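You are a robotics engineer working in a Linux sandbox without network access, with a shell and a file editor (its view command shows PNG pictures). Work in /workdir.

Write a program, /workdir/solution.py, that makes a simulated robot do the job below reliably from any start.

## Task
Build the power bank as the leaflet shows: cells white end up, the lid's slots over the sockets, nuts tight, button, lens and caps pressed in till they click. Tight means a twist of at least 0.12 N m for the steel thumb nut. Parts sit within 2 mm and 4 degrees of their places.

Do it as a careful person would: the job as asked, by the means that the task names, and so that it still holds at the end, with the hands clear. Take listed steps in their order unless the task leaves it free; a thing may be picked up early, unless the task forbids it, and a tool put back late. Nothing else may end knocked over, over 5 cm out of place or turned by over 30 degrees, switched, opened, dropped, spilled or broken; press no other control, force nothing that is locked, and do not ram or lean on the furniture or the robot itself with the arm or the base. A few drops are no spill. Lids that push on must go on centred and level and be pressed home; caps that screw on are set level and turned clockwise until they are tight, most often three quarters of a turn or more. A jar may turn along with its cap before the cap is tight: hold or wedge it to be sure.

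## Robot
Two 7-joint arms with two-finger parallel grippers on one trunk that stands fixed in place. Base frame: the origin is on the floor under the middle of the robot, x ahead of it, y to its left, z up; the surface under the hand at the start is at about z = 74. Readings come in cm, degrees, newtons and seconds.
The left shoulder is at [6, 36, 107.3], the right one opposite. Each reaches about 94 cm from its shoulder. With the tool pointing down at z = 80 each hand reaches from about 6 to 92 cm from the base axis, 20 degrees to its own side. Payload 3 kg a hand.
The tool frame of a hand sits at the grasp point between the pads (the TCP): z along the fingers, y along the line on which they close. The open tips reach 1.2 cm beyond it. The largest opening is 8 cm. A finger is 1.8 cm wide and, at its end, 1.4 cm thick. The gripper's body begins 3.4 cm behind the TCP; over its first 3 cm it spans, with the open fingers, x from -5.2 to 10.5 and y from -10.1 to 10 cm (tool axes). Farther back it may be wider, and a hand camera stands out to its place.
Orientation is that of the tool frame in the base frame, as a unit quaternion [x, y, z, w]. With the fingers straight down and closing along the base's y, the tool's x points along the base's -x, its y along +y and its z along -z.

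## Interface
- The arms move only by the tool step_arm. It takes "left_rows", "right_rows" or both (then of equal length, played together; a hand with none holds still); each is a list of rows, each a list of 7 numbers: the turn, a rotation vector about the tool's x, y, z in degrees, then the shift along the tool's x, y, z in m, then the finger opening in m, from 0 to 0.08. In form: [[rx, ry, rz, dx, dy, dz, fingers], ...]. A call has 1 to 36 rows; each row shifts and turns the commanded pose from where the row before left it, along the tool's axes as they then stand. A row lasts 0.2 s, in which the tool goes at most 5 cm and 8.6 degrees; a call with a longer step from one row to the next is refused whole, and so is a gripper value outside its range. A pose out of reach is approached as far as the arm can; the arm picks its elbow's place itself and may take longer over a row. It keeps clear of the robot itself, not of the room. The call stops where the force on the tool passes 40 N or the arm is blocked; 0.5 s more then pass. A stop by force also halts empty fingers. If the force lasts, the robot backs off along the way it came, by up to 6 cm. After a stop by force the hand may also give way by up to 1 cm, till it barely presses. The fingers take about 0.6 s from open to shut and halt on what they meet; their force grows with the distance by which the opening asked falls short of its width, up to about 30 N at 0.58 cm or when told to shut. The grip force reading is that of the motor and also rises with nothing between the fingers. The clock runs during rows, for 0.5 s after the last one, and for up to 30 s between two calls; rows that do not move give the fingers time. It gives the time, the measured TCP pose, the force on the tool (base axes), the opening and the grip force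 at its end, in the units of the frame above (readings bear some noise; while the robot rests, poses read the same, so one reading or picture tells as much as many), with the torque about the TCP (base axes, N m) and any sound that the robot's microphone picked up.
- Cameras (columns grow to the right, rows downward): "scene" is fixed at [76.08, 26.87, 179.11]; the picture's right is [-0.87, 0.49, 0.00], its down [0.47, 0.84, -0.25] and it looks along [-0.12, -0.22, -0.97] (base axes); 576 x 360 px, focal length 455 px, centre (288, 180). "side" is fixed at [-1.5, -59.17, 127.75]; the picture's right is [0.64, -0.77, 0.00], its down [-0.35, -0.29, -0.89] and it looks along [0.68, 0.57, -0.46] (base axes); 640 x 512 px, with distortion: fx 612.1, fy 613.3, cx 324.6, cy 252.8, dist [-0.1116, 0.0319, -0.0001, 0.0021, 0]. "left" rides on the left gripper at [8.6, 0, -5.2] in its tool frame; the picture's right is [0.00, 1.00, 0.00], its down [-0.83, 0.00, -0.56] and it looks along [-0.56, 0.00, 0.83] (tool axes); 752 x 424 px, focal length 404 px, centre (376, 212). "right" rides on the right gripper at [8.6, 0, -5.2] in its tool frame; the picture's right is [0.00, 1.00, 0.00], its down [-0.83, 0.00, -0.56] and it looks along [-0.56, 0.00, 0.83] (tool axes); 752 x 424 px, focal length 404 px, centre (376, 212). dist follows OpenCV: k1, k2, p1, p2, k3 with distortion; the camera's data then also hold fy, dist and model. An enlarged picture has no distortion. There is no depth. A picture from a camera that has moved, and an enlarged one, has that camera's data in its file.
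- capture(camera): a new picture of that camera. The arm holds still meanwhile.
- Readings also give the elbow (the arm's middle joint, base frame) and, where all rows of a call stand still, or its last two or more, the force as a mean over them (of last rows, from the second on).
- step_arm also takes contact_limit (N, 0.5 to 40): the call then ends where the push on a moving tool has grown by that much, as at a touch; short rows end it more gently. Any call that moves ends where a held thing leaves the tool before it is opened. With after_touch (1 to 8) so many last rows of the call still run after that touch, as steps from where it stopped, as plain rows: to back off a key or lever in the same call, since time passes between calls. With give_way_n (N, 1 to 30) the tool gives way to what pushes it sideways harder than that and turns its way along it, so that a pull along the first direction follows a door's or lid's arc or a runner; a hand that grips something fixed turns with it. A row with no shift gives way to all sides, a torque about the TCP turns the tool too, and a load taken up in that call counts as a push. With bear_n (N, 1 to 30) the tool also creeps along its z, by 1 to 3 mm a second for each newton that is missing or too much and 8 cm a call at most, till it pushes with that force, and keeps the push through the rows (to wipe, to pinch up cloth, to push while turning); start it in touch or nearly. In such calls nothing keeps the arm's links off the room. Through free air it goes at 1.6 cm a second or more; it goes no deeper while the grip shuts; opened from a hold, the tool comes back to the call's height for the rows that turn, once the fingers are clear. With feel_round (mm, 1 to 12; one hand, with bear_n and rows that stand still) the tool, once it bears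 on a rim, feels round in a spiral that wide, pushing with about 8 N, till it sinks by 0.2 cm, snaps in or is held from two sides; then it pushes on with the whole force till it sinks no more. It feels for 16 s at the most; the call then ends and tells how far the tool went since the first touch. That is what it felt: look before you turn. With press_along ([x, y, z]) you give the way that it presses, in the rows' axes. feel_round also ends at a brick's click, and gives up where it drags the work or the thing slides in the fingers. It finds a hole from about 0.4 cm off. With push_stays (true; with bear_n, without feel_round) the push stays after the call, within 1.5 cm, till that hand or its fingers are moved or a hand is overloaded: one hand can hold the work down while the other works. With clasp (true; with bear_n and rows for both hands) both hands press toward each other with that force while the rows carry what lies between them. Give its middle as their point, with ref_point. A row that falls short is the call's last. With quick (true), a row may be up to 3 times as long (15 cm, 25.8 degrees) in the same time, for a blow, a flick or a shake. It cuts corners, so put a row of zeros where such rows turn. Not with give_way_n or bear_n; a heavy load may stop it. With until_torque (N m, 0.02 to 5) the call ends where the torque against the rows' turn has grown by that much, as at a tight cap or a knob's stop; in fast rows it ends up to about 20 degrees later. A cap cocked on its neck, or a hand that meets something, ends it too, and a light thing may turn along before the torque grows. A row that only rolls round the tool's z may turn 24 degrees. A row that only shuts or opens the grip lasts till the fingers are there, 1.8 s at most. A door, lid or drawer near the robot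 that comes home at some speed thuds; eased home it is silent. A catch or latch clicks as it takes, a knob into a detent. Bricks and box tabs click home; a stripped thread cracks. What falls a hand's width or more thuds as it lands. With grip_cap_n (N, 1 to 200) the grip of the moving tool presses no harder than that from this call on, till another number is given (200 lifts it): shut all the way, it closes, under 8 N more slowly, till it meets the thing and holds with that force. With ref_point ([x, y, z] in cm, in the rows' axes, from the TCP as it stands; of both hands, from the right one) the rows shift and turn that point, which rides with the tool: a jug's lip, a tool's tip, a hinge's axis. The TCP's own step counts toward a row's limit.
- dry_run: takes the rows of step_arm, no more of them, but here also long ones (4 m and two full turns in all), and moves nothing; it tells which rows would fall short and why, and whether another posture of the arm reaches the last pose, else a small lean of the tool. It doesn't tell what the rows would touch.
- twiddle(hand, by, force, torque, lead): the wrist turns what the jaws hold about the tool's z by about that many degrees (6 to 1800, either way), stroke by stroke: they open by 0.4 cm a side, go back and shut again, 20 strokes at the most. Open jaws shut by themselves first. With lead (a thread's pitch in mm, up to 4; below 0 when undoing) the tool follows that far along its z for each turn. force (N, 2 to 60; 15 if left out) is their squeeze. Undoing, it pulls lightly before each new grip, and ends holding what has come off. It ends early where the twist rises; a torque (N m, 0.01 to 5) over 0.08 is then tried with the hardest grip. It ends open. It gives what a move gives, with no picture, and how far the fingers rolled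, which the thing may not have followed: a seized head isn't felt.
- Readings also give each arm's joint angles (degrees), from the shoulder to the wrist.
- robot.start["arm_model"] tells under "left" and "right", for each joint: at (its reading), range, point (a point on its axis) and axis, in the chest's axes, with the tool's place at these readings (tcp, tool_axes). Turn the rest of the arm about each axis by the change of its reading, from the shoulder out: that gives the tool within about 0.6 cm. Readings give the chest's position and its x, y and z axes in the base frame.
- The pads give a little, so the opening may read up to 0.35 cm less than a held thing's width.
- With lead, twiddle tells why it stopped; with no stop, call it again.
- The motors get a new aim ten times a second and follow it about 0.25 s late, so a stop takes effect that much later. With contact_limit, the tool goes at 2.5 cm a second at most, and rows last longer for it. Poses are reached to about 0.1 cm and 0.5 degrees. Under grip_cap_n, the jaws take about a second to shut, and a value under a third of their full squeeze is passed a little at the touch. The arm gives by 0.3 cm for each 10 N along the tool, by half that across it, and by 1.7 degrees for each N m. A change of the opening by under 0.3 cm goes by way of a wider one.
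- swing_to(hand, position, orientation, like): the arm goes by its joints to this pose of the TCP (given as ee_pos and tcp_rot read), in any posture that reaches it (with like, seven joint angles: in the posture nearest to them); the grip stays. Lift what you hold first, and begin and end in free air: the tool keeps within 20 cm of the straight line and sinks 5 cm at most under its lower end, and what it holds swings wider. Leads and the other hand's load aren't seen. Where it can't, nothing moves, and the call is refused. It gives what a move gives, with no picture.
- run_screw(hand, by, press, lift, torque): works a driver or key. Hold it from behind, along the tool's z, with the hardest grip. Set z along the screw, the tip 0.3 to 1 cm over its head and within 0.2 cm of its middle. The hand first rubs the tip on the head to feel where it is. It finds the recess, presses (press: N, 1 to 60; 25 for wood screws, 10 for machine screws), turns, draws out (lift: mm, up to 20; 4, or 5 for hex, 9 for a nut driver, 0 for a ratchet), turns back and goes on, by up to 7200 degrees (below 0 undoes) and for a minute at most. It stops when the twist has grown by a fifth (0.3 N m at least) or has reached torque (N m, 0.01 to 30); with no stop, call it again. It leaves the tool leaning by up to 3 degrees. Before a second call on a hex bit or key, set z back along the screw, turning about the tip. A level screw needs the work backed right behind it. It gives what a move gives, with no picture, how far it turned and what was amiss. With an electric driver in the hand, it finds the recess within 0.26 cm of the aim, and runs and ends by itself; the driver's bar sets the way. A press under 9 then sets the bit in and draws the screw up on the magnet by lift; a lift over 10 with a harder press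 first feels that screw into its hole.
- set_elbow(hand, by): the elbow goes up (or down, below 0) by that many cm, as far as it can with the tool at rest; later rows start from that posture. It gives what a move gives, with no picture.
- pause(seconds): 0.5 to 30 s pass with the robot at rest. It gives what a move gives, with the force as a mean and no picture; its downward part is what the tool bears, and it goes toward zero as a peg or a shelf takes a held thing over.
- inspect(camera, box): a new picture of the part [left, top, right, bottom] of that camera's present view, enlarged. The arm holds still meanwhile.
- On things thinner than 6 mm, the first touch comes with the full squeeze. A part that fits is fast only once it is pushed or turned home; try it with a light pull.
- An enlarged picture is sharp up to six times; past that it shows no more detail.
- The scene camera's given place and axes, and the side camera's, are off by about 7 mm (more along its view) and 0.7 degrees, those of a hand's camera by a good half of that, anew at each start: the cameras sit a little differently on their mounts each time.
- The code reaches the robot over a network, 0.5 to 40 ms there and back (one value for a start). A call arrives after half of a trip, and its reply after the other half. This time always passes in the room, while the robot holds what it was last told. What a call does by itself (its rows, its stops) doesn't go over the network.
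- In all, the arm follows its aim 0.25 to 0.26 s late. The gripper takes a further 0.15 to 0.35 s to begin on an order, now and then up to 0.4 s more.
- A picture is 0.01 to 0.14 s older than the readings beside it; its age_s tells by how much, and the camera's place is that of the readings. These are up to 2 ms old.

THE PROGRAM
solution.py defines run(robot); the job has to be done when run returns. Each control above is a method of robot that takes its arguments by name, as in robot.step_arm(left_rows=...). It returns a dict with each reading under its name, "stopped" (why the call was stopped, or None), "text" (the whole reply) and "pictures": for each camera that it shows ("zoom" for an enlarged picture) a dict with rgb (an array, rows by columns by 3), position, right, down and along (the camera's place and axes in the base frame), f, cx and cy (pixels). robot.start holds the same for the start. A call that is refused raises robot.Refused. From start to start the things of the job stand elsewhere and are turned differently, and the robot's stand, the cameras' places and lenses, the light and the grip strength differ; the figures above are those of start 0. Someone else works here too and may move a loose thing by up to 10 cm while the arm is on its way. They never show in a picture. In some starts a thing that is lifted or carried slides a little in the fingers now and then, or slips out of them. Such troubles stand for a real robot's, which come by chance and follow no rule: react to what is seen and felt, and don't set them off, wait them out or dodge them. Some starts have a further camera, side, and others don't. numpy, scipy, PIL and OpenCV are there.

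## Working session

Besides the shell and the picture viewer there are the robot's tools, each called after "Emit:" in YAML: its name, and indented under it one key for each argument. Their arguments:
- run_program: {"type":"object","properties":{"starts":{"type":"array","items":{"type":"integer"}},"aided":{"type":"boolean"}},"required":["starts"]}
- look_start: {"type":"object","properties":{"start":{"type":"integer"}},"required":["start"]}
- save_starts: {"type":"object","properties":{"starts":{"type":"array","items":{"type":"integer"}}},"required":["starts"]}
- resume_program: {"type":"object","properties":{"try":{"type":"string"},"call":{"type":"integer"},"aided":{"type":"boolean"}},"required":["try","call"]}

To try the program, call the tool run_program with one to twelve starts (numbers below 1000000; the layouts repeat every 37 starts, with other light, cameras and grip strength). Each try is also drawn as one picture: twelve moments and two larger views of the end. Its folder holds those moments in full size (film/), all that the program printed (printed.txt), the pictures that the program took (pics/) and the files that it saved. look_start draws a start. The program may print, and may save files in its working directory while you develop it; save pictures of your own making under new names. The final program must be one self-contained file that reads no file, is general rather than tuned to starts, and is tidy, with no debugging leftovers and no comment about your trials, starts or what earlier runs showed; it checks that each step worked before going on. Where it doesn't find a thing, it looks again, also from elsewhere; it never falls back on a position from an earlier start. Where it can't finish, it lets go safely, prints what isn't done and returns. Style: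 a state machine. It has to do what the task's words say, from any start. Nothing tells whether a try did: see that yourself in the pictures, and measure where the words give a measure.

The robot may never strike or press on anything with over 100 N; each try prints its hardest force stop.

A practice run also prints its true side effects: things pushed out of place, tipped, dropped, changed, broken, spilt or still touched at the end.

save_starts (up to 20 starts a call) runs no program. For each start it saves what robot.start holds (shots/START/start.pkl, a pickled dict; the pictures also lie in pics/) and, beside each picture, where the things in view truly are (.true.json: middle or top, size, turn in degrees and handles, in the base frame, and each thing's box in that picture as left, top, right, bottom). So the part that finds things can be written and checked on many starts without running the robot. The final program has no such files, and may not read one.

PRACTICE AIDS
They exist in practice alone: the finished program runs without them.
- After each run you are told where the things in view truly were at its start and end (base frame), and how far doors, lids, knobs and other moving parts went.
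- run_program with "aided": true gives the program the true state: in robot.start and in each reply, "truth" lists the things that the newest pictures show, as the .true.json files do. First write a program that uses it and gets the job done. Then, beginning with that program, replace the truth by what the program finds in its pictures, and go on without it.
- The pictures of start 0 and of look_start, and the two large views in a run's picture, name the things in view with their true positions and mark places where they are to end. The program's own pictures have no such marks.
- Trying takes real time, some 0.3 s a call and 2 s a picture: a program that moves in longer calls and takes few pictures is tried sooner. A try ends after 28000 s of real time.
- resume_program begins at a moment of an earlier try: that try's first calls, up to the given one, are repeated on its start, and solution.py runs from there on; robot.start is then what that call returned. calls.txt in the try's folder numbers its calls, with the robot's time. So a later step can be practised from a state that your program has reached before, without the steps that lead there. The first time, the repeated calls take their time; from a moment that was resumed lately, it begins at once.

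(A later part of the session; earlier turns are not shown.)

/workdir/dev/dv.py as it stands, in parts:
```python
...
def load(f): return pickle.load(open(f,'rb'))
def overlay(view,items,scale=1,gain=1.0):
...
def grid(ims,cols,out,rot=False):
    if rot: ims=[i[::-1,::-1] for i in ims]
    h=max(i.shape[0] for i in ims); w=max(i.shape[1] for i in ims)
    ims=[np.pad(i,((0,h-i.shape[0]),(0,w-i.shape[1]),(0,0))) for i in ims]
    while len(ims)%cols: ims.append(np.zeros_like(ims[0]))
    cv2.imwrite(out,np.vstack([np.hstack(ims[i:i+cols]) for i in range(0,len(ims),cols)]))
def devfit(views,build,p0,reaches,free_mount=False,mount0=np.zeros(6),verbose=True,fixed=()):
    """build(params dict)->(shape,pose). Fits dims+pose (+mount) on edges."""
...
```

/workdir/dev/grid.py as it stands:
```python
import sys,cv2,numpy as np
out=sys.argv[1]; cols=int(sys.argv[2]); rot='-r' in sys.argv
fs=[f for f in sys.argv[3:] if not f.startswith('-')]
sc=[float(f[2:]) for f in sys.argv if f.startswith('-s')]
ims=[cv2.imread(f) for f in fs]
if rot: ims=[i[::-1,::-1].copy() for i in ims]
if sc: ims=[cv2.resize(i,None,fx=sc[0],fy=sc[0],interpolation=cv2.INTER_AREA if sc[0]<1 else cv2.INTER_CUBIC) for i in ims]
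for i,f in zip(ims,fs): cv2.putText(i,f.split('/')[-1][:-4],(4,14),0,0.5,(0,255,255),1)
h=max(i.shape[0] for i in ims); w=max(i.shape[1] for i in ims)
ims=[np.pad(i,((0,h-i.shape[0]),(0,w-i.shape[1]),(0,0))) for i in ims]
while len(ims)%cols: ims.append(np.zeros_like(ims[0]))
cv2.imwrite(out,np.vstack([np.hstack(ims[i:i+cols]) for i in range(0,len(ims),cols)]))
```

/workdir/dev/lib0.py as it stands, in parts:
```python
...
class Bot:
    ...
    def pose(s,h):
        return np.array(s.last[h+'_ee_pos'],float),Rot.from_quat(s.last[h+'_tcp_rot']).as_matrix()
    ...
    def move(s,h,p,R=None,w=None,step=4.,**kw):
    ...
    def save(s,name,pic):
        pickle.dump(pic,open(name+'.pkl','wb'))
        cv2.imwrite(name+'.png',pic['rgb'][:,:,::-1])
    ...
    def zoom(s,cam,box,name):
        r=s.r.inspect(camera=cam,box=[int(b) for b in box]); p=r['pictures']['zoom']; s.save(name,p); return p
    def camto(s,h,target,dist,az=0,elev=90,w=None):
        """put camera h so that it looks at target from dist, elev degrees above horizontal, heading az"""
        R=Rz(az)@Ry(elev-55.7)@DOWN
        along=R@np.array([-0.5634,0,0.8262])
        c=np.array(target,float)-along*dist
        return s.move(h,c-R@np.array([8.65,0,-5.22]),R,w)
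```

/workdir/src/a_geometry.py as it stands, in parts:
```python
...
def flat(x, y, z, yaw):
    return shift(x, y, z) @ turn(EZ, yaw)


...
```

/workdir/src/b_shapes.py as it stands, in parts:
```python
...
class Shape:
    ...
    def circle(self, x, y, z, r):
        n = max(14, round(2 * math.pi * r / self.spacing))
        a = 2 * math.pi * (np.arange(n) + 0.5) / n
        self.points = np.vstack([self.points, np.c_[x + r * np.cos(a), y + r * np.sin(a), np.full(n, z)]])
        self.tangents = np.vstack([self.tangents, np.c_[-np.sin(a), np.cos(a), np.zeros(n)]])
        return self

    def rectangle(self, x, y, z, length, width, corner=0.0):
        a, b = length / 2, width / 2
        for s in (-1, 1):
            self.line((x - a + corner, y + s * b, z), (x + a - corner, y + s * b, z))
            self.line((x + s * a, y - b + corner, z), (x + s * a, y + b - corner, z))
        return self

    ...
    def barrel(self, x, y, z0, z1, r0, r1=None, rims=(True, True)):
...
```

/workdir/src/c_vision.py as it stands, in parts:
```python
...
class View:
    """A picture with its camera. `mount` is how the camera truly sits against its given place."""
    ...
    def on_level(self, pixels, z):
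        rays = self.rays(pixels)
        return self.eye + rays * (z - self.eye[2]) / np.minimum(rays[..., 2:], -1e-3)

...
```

```bash
cd /workdir/dev; python3 - <<'E'
from dv import *
d=load('/workdir/runs/008_start37/survey.pkl')['pics']
def pos(x,y,z=74.6):
    y-=848; X,Y=1503-x,847-y
    v=View(d[4+2*(X//752)+(Y//424)]); return v.on_level([X%752,Y%424],z)
for n,p in dict(cap1=(357,1317),btn=(540,1347),lens=(440,1404),cap2=(600,1487),nut=(666,1598)).items(): print(n,pos(*p))
print(pos(303,1160,75))
E
cd ..; cat > dev/e5.py <<'E'
def zoomat(b,h,t,half,name):
    p,R=b.pose(h); c=p+R@np.array([8.65,0,-5.22])
    al=R@np.array([-0.5634,0,0.8262]); ri=R[:,1]; do=np.cross(al,ri)
    d=np.array(t)-c; z=d@al; u=376+403.7*(d@ri)/z; v=212+403.7*(d@do)/z
    hh=max(35.4,half*403.7/z); hw=hh*752/424
    hh=min(hh,211);hw=min(hw,375);u=np.clip(u,hw,752-hw);v=np.clip(v,hh,424-hh)
    b.zoom(h,[u-hw,v-hh,u+hw,v+hh],name)
def run(robot):
    b=Bot(robot)
    b.move('left',[40,40,110])
    T=dict(cap1=[56.9,-2.0,74.6],btn=[54.3,-13.9,74.6],lens=[50.4,-8.1,74.6],cap2=[45.3,-18.3,74.6],nut=[39.2,-23,74.6])
    k=0
    for n,t in T.items():
        for az,el,d in [(0,56,17),(80,30,24),(150,50,18),(30,78,16)]:
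            if n=='cap1': d+=4
            b.camto('right',t,d,az,el,w=8)
            zoomat(b,'right',t,1.3,f'{n}_{k%4}'); k+=1
    for n,t,half,vs in [('base',[68.5,6,78],7,[(0,56,28),(90,40,30),(170,70,28),(45,70,26),(-40,50,28)]),('sb',[67.5,-12,76.7],3.5,[(0,56,22),(90,35,26),(170,65,22)]),
        ('up',[76.2,-12,78],3.5,[(0,40,26),(90,45,26),(170,50,24)]),('lid',[74.5,-26,76.5],4,[(90,25,36),(20,30,36)]),('bar',[60.7,-37.9,74.5],3.5,[(0,56,20),(90,35,26),(150,60,20)]),('cell',[58.2,2.9,77.2],4,[(10,40,24),(90,50,22)])]:
        for k,(az,el,d) in enumerate(vs):
            b.camto('right',t,d,az,el,w=8)
            zoomat(b,'right',t,half,f'{n}_{k}')
E
cat dev/lib0.py dev/e5.py > solution.py
```

```text
cap1 [56.957 -1.449 74.6  ]
btn [ 54.866 -13.889  74.6  ]
lens [51.004 -8.015 74.6  ]
cap2 [ 45.862 -18.591  74.6  ]
nut [ 39.637 -22.895  74.6  ]
[69.166  4.989 75.   ]
```

Emit:
run_program:
  starts: [0]
  aided: true

```text
start 0: the program ran to its end; ended at 109 s after 77 calls; force stops 0; side effects: none; picture: runs/009_start0/film.png
truly, at the start (base frame, cm): lithium cell middle [56.5, 39.7, 77.2], turned 61.0 degrees; lithium cell middle [51.1, 18.5, 77.6], turned -53.0 degrees; lithium cell middle [50.4, 14.1, 77.6], turned -6.0 degrees; lithium cell middle [49.6, 9.8, 77.6], turned 41.0 degrees; lithium cell middle [69.9, 34.7, 77.2], turned 99.0 degrees; lithium cell middle [69.1, 23.9, 77.2], turned -16.0 degrees; lithium cell middle [55.1, 13.3, 77.6], turned -178.0 degrees; lithium cell middle [58.2, 2.9, 77.2], turned -129.0 degrees; upright charging board middle [76.2, -12.0, 77.4], turned -90.0 degrees; contact bar middle [60.7, -37.9, 74.4], turned 8.0 degrees; contact bar middle [81.7, -18.2, 74.4], turned 103.0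 degrees; socket board middle [67.5, -12.0, 76.7], turned -90.0 degrees; aluminium sleeve middle [77.5, 24.6, 77.9], turned -53.0 degrees; power bank lid middle [74.5, -26.0, 76.5], turned -90.0 degrees; steel thumb nut middle [62.9, 18.7, 74.6], turned 131.0 degrees; steel thumb nut middle [39.2, -23.0, 74.6], turned -148.0 degrees
truly, at the end (base frame, cm): lithium cell middle [56.5, 39.7, 77.2], turned 61.0 degrees; lithium cell middle [51.1, 18.5, 77.6], turned -53.0 degrees; lithium cell middle [50.4, 14.1, 77.6], turned -6.0 degrees; lithium cell middle [49.6, 9.8, 77.6], turned 41.0 degrees; lithium cell middle [69.9, 34.7, 77.2], turned 99.0 degrees; lithium cell middle [69.1, 23.9, 77.2], turned -16.0 degrees; lithium cell middle [55.1, 13.3, 77.6], turned -178.0 degrees; lithium cell middle [58.2, 2.9, 77.2], turned -129.0 degrees; upright charging board middle [76.2, -12.0, 77.4], turned -90.0 degrees; contact bar middle [60.7, -37.9, 74.4], turned 8.0 degrees; contact bar middle [81.7, -18.2, 74.4], turned 103.0 degrees; socket board middle [67.5, -12.0, 76.7], turned -90.0 degrees; aluminium sleeve middle [77.5, 24.6, 77.9], turned -53.0 degrees; power bank lid middle [74.5, -26.0, 76.5], turned -90.0 degrees; steel thumb nut middle [62.9, 18.7, 74.6], turned 131.0 degrees; steel thumb nut middle [39.2, -23.0, 74.6], turned -148.0 degrees
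.12 -0.19  0.08] [ 0.12 -0.19 -0.46] None []
move right [ 48.54 -18.66  85.65] err [ 0.05  0.04 -0.1 ] [-0.05  0.02 -0.08] None []
move right [52.52 -9.32 84.06] err [ 0.07 -0.03 -0.04] [ 0.1  -0.14  0.04] None []
move right [52.74 -6.75 82.14] err [-0.04  0.08  0.  ] [0.05 0.16 0.12] None []
move right [ 44.42 -18.3   83.43] err [ 0.04  0.16 -0.01] [-0.23 -0.3  -0.  ] None []
move right [ 43.44 -28.86  85.65] err [-0.04  0.02  0.05] [-0.15  0.38  0.09] None []
move right [ 47.42 -19.52  84.06] err [-0.03 -0.13  0.  ] [ 0.04  0.11 -0.07] None []
move right [ 47.64 -16.95  82.14] err [0.03 0.05 0.07] [ 0.15  0.05 -0.23] None []
move right [ 38.32 -23.    83.43] err [ 0.1   0.05 -0.15] [-0.34  0.04  0.34] None []
move right [ 37.34 -33.56  85.65] err [-0.09 -0.11  0.17] [ 0.09 -0.15 -0.11] None []
move right [ 41.32 -24.22  84.06] err [-0.08  0.02 -0.11] [-0.31  0.09  0.2 ] None []
move right [ 41.54 -21.65  82.14] err [ 0.05 -0.05  0.03] [-0.22 -0.15  0.07] None []
move right [61.47  6.   95.95] err [-0.19  0.15 -0.07] [ 0.34  0.16 -0.23] None []
move right [68.5  -7.24 94.6 ] err [ 0.01 -0.04  0.12] [-0.04 -0.56 -0.32] None []
move right [70.94  5.57 97.12] err [ 0.16  0.03 -0.3 ] [-0.39  0.04  0.25] None []
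move right [67.23  4.73 95.24] err [-0.02  0.06  0.05] [ 0.16 -0.05  0.26] None []
move right [61.71 11.7  95.12] err [ 0.02 -0.11  0.06] [ 0.06  0.18 -0.19] None []
move right [ 63.82 -12.    89.68] err [-0.14  0.19 -0.03] [-0.11 -0.07 -0.34] None []
move right [ 67.5  -23.36  89.79] err [ 0.02 -0.14  0.05] [-0.29  0.18  0.22] None []
move right [ 69.08 -12.28  90.09] err [ 0.05 -0.07 -0.03] [-0.2   0.05 -0.23] None []
move right [ 66.03 -12.    92.03] err [ 0.08 -0.05 -0.05] [-0.39 -0.06  0.52] None []
move right [ 76.2  -20.91  92.86] err [-0.1   0.05  0.09] [ 0.07  0.07 -0.17] None []
move right [ 82.4  -13.09  92.05] err [-0.81 -1.05  0.17] [ 1.58 -0.4  10.  ] None []
move right [ 74.5  -48.52  91.65] err [-0.01  0.01 -0.02] [-0.11  0.03  0.2 ] None []
move right [ 54.66 -33.22  93.55] err [-0.12  0.06 -0.07] [-0.11 -0.25  0.06] None []
move right [ 58.14 -37.9   85.82] err [ 0.01 -0.03  0.01] [0.46 0.04 0.23] None []
move right [ 60.7  -49.26  87.59] err [ 0.09 -0.04  0.01] [-0.07 -0.16 -0.4 ] None []
move right [ 62.23 -38.78  85.97] err [-0.04 -0.01 -0.11] [-0.35  0.18  0.15] None []
move right [49.69  1.4  89.95] err [0.08 0.11 0.41] [-0.18 -0.24  0.3 ] None []
move right [58.2  -2.11 89.72] err [ 0.06 -0.05 -0.16] [-0.36  0.02 -0.63] None []
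```

```bash
cd /workdir; R=$(ls -d runs/* | tail -1); echo $R; python3 dev/grid.py v/a.png 4 -r -s0.64 $R/{cap1,cap2,btn,lens,nut}_?.png
```

```text
runs/009_start0
```

View /workdir/v/a.png

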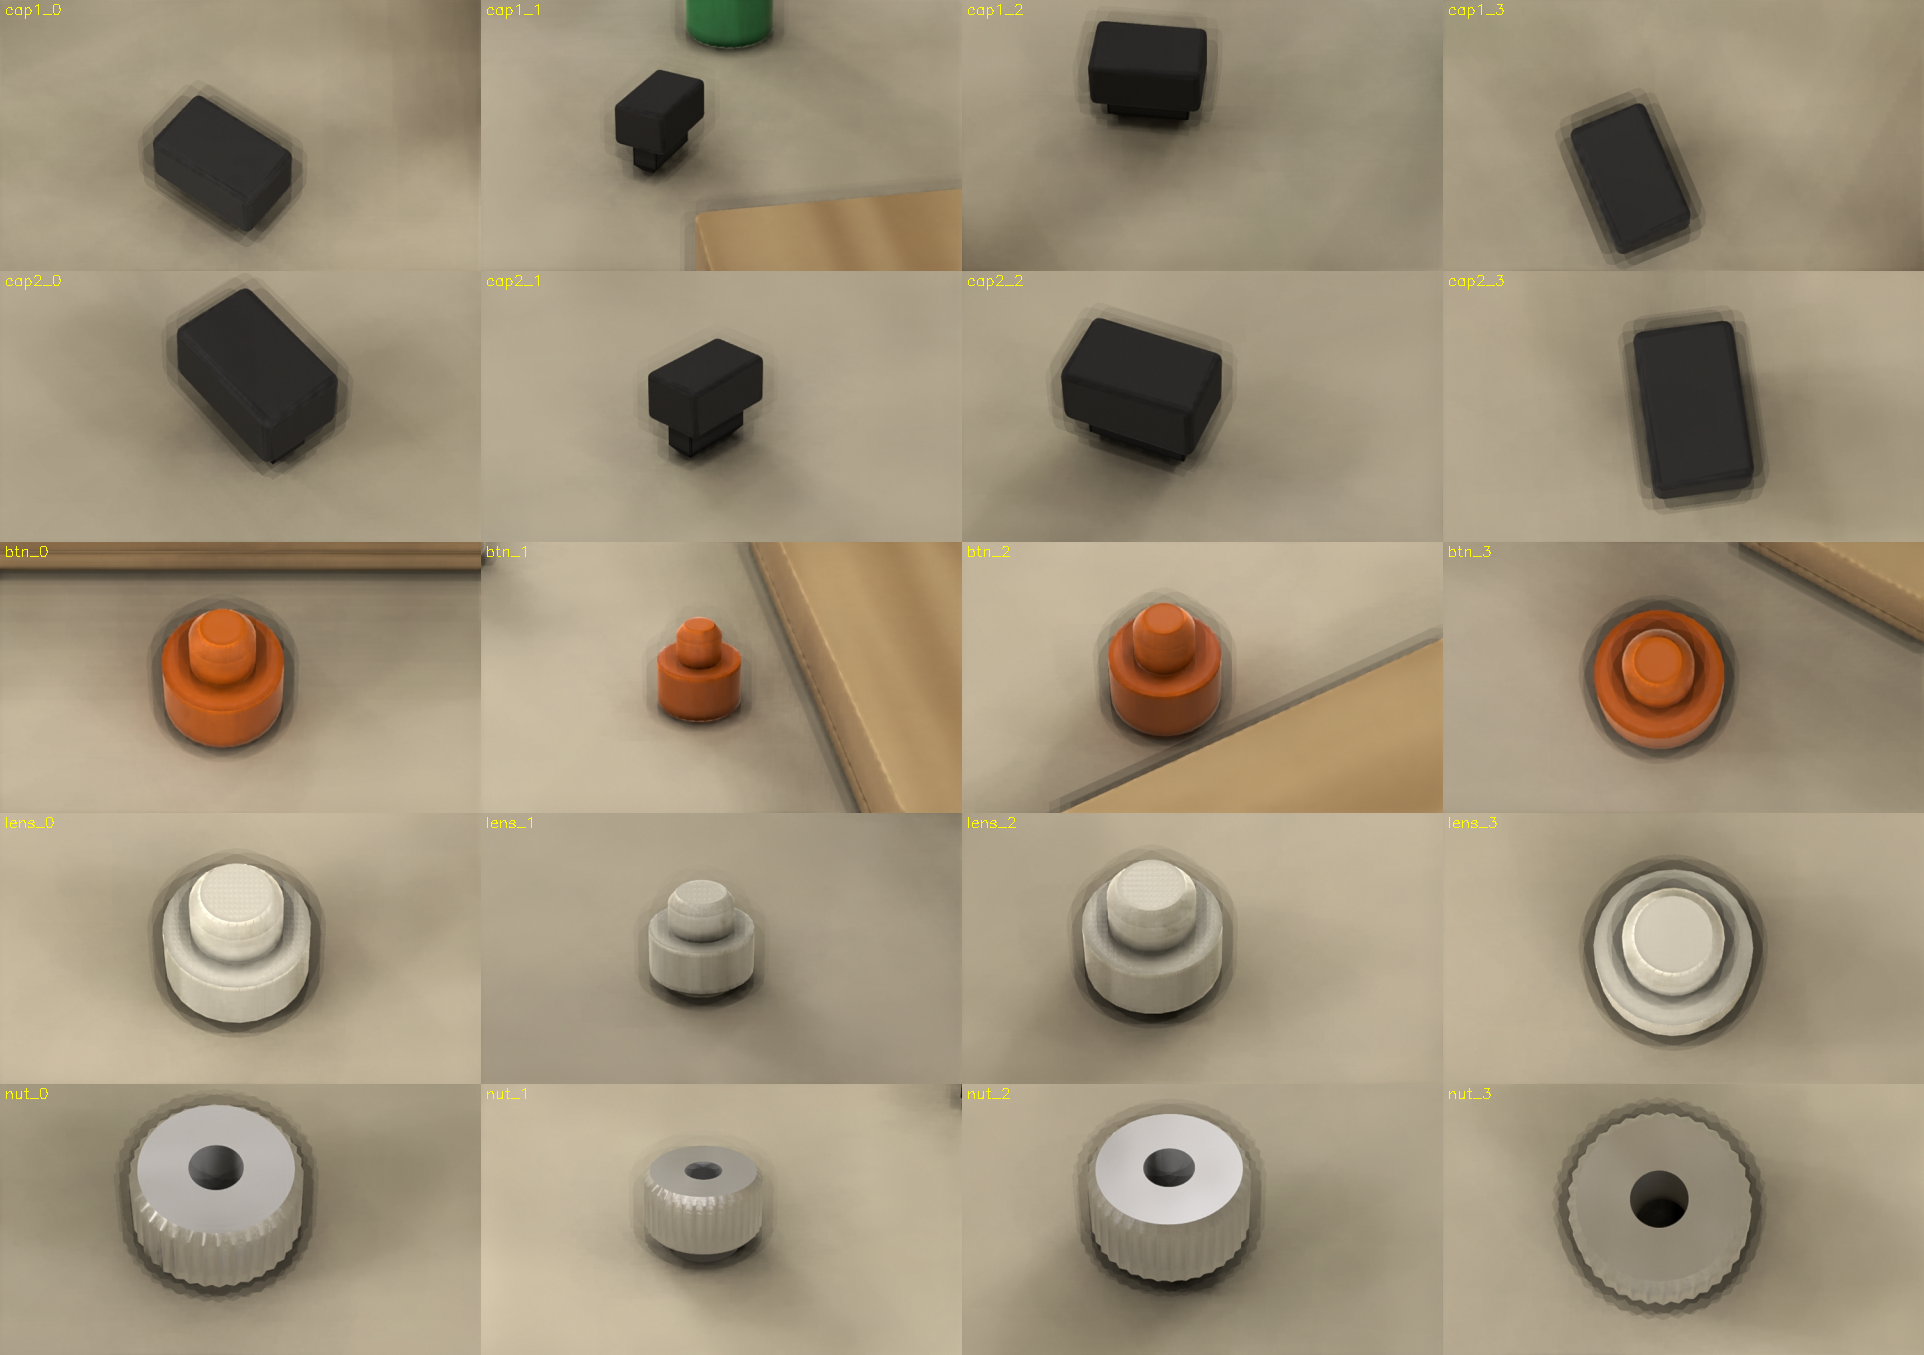

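```bash
cd /workdir; R=runs/009_start0; python3 dev/grid.py v/a.png 3 -r -s0.85 $R/{base,sb,up,lid,bar,cell}_?.png
```

```text
(no output)
```

View /workdir/v/a.png

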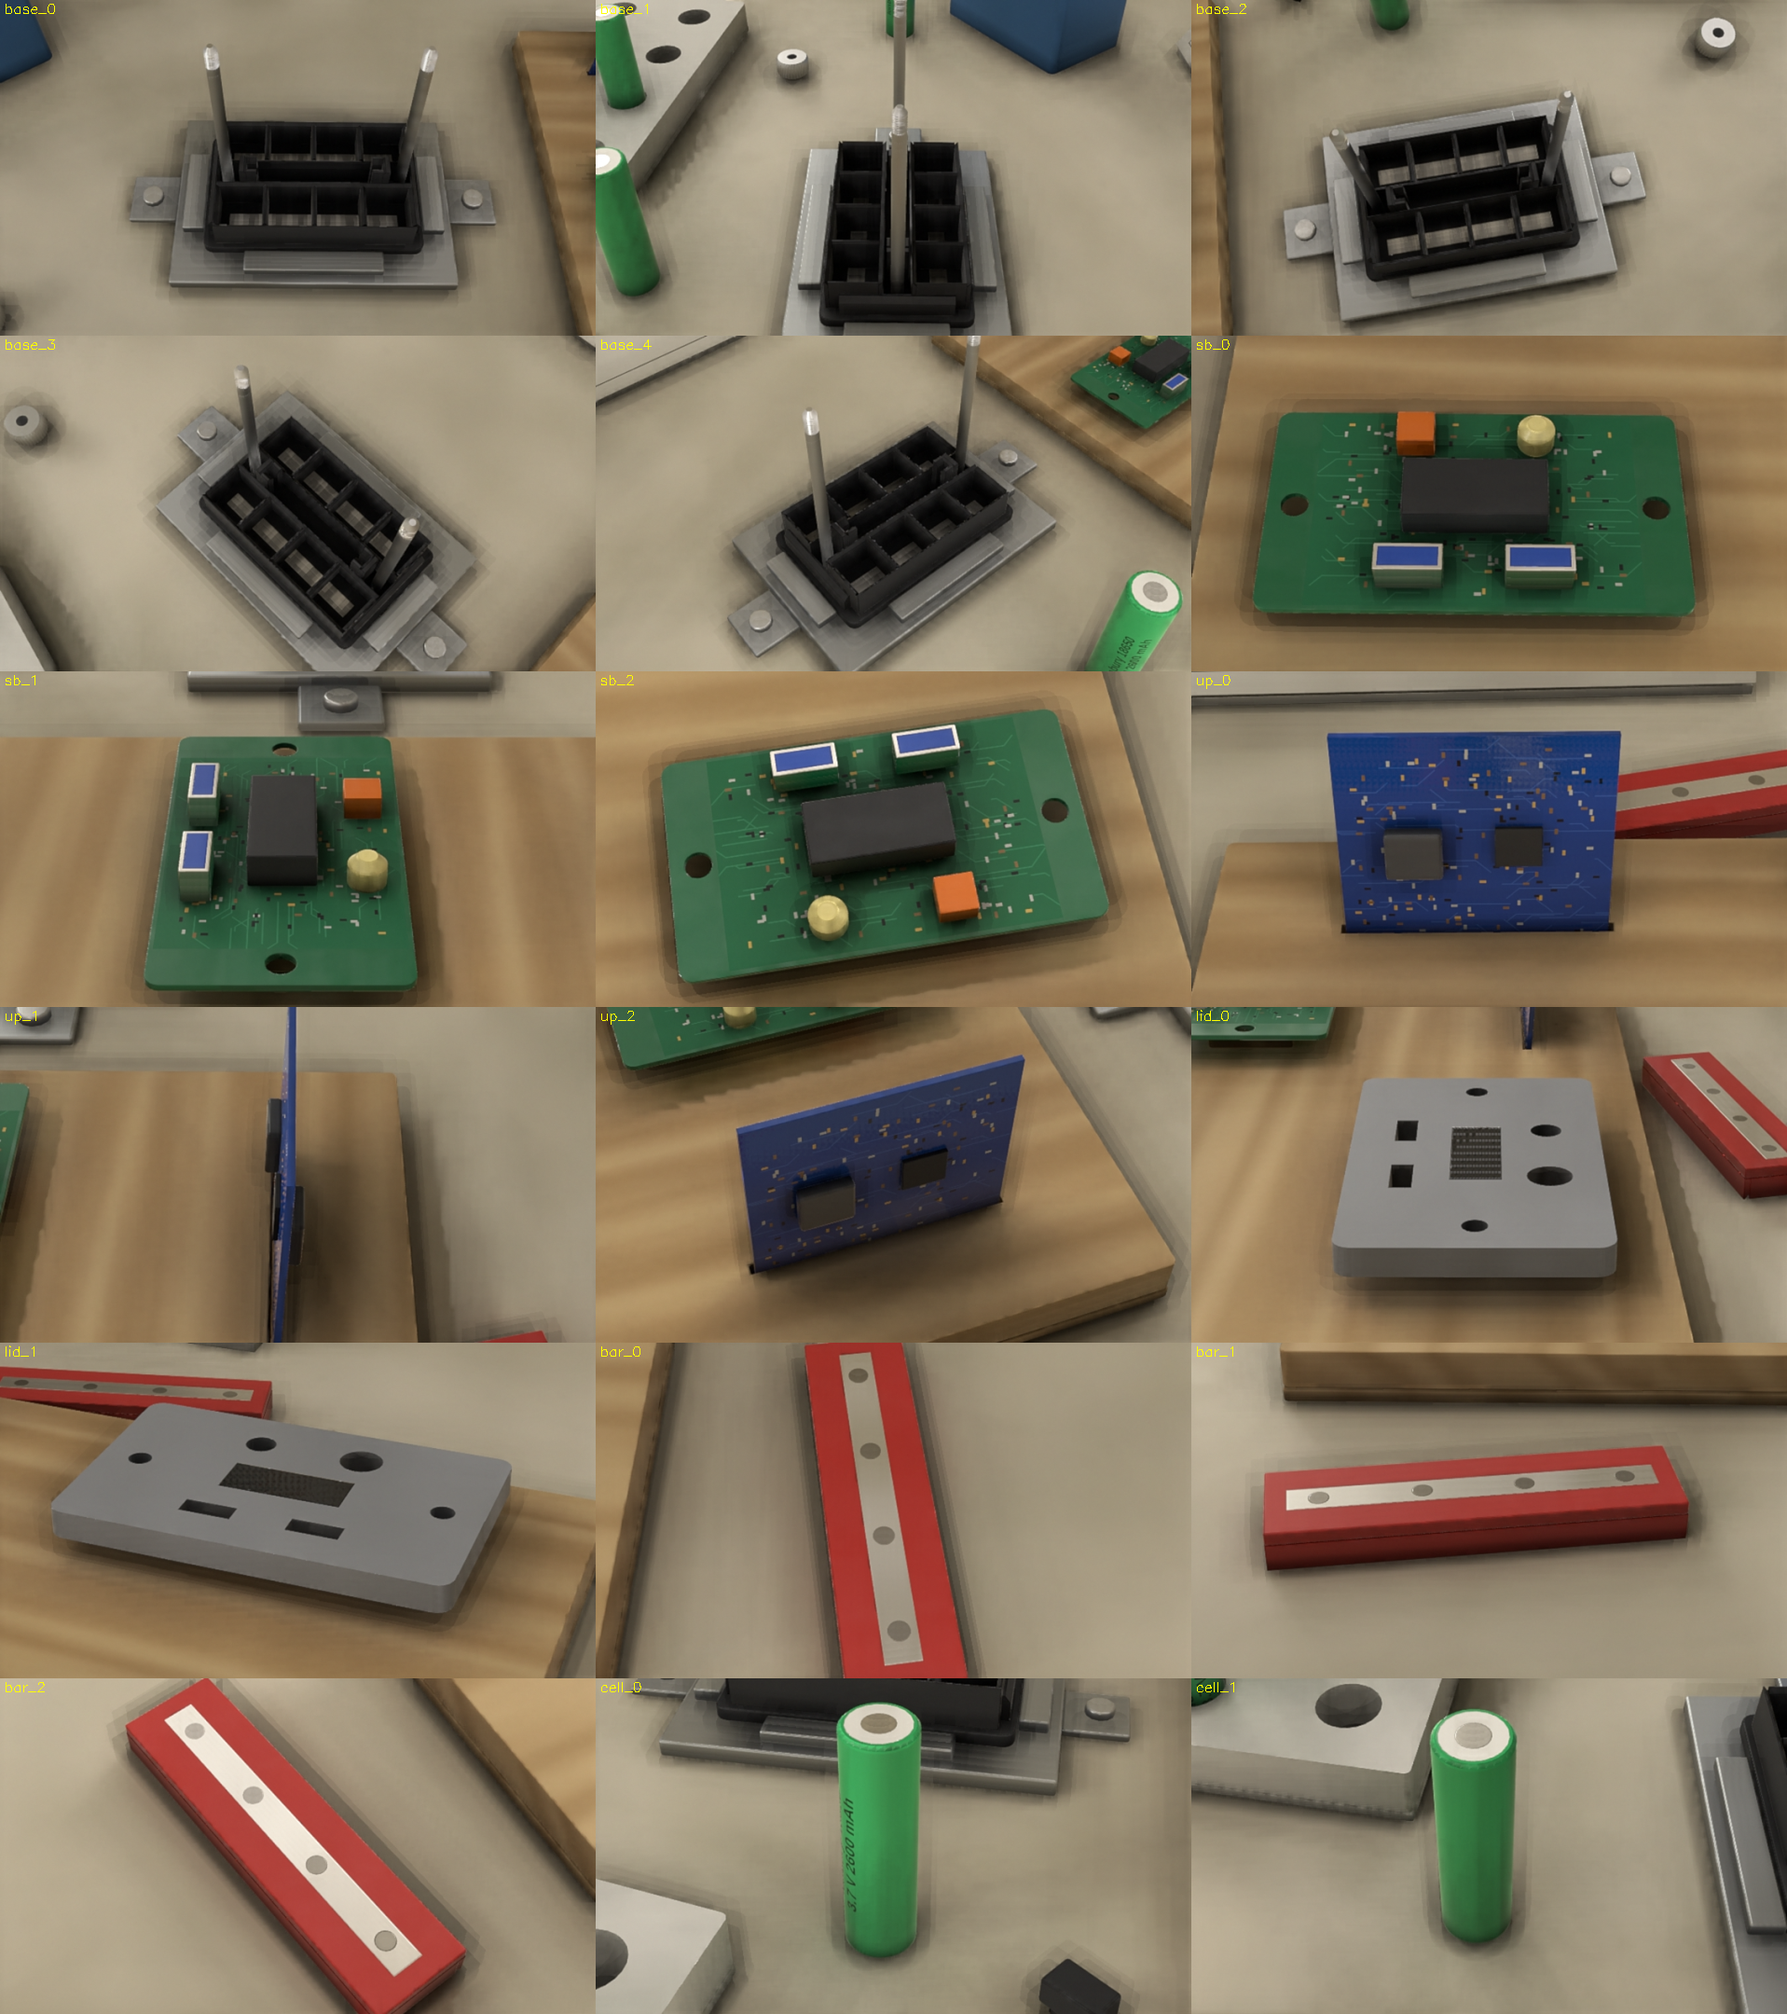

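```bash
cd /workdir/dev; cat > t2.py <<'E'
from dv import *
R='/workdir/runs/007_start0/'; Q='/workdir/runs/009_start0/'
views=[View(load(R+f'cal{k}.pkl')) for k in range(10)]
def lid(p):
    s=Shape(0.27)
    s.rectangle(0,0,0,p['L'],p['W'],0.5)
    for x in(-1,1): s.circle(x*p['sx'],0,0,p['sr']); s.rectangle(x*p['cx'],p['cy'],0,p['cl'],p['cw'],0.05)
    s.circle(p['bx'],p['by'],0,p['br']); s.circle(p['lx'],p['ly'],0,p['lr']); s.rectangle(0,p['wy'],0,p['wl'],p['ww'],0.05)
    return s,flat(p['x'],p['y'],p['z'],p['yaw'])
p=dict(x=74.5,y=-26,z=76.85,yaw=-90,L=9.6,W=6,sx=3.8,sr=.28,cx=1.3,cy=-1.7,cl=1.25,cw=.5,bx=-1.3,by=1.7,br=.37,lx=1.3,ly=1.7,lr=.52,wy=0,wl=3,ww=1.2)
dims=[k for k in p if k not in('x','y','z','yaw')]
p,m=devfit(views,lid,p,[0.7,0.5,0.3,0.2,0.1,0.05],True,fixed=dims)
np.save('m0.npy',m)
def V(n,k): return [View(load(Q+f'{n}_{i}.pkl')) for i in range(k)]
ims=[]
def go(vs,b,p,pose=('x','y','z','yaw'),fixed=(),gain=1.3):
    p,_=devfit(vs,b,p,[0.5,0.3,0.2],False,m,False,fixed=[k for k in p if k not in pose])
    p,_=devfit(vs,b,p,[0.15,0.1,0.06,0.04],False,m,fixed=fixed)
    ims.extend(overlay(v,[b(p)],gain=gain) for v in vs[:3]); return p
def peg(p):
    s=Shape(0.0913)
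    s.barrel(0,0,p['z0'],p['h'],p['R']); s.barrel(0,0,p['h'],p['h2'],p['r'],rims=(True,False)); s.barrel(0,0,p['h2'],p['H'],p['r'],p['r2'],rims=(False,True))
    return s,flat(p['x'],p['y'],74,0)
print('btn'); go(V('btn',4),peg,dict(x=54.3,y=-13.9,z0=0.03,h=.8,R=.65,r=.36,h2=1.27,H=1.42,r2=.22))
print('lens'); go(V('lens',4),peg,dict(x=50.4,y=-8.1,z0=0.2,h=1.0,R=.8,r=.5,h2=1.47,H=1.62,r2=.37))
def cap(p):
    s=Shape(0.0913)
    s.box(0,0,p['h'],p['H'],p['L'],p['W'],corner=0.08); s.box(0,0,0,p['h'],p['l'],p['w'])
    return s,flat(p['x'],p['y'],74,p['yaw'])
print('cap'); go(V('cap2',4),cap,dict(x=45.5,y=-18.4,yaw=40,h=.6,H=1.4,L=1.6,W=1.0,l=1.2,w=.45),gain=2)
def nut(p):
    s=Shape(0.0913)
    s.barrel(0,0,p['z0'],p['h'],p['R'],rims=(True,False)); s.barrel(0,0,p['h'],p['H'],p['R'],p['r'],rims=(False,True)); s.circle(0,0,p['H'],p['hole']); s.barrel(0,0,0,p['z0'],p['foot'],rims=(True,False))
    return s,flat(p['x'],p['y'],74,0)
print('nut'); go(V('nut',4),nut,dict(x=39.2,y=-23,z0=.3,h=1.2,H=1.3,R=.89,r=.8,hole=.28,foot=.65))
grid([cv2.resize(i,None,fx=.8,fy=.8,interpolation=cv2.INTER_AREA) for i in ims],3,'/workdir/v/a.png',True)
E
python3 t2.py
```

```text
median px [0.2, 0.84, 0.43, 0.54, 0.42, 0.65, 0.2, 0.65, 0.22, 0.63]
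{'x': 74.482, 'y': -25.924, 'z': 76.895, 'yaw': -90.308, 'L': 9.6, 'W': 6, 'sx': 3.8, 'sr': 0.28, 'cx': 1.3, 'cy': -1.7, 'cl': 1.25, 'cw': 0.5, 'bx': -1.3, 'by': 1.7, 'br': 0.37, 'lx': 1.3, 'ly': 1.7, 'lr': 0.52, 'wy': 0, 'wl': 3, 'ww': 1.2}
mount [-0.327  0.025  0.178  0.35   0.153  0.021]
btnTraceback (most recent call last):
  File "/workdir/dev/t2.py", line 24, in <module>
    print('btn'); go(V('btn',4),peg,dict(x=54.3,y=-13.9,z0=0.03,h=.8,R=.65,r=.36,h2=1.27,H=1.42,r2=.22))
                  ~~^^^^^^^^^^^^^^^^^^^^^^^^^^^^^^^^^^^^^^^^^^^^^^^^^^^^^^^^^^^^^^^^^^^^^^^^^^^^^^^^^^^^
  File "/workdir/dev/t2.py", line 18, in go
    p,_=devfit(vs,b,p,[0.15,0.1,0.06,0.04],False,m,fixed=fixed)
        ~~~~~~^^^^^^^^^^^^^^^^^^^^^^^^^^^^^^^^^^^^^^^^^^^^^^^^^
  File "/workdir/dev/dv.py", line 43, in devfit
    r=least_squares(res,x0,loss='cauchy',f_scale=max(0.5,reach*5),diff_step=None,max_nfev=12)
    return func(*args, **kwargs)
    result = trf(vector_fun.fun, vector_fun.jac, x0, f0, J0, lb, ub, ftol, xtol,
                 gtol, max_nfev, x_scale, loss_function, tr_solver,
                 tr_options.copy(), verbose, callback=callback_wrapped)
    return trf_no_bounds(
        fun, jac, x0, f0, J0, ftol, xtol, gtol, max_nfev, x_scale,
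        loss_function, tr_solver, tr_options, verbose, callback=callback)
    f_new = fun(x_new)
    self._update_fun()
    ~~~~~~~~~~~~~~~~^^
    self.f = self.fun_wrapped(xp_copy(self.x))
             ~~~~~~~~~~~~~~~~^^^^^^^^^^^^^^^^^
    return np.atleast_1d(self.fun(x))
                         ~~~~~~~~^^^
    return self.f(x, *self.args, **self.kwargs)
           ~~~~~~^^^^^^^^^^^^^^^^^^^^^^^^^^^^^^
  File "/workdir/dev/dv.py", line 35, in res
    s,po=build(q); out=[]
         ~~~~~^^^
  File "/workdir/dev/t2.py", line 22, in peg
    s.barrel(0,0,p['z0'],p['h'],p['R']); s.barrel(0,0,p['h'],p['h2'],p['r'],rims=(True,False)); s.barrel(0,0,p['h2'],p['H'],p['r'],p['r2'],rims=(False,True))
    ~~~~~~~~^^^^^^^^^^^^^^^^^^^^^^^^^^^
  File "src", line 153, in barrel
    raise ValueError(
        f"Number of samples, {num}, must be non-negative."
    )
ValueError: Number of samples, -2, must be non-negative.
```

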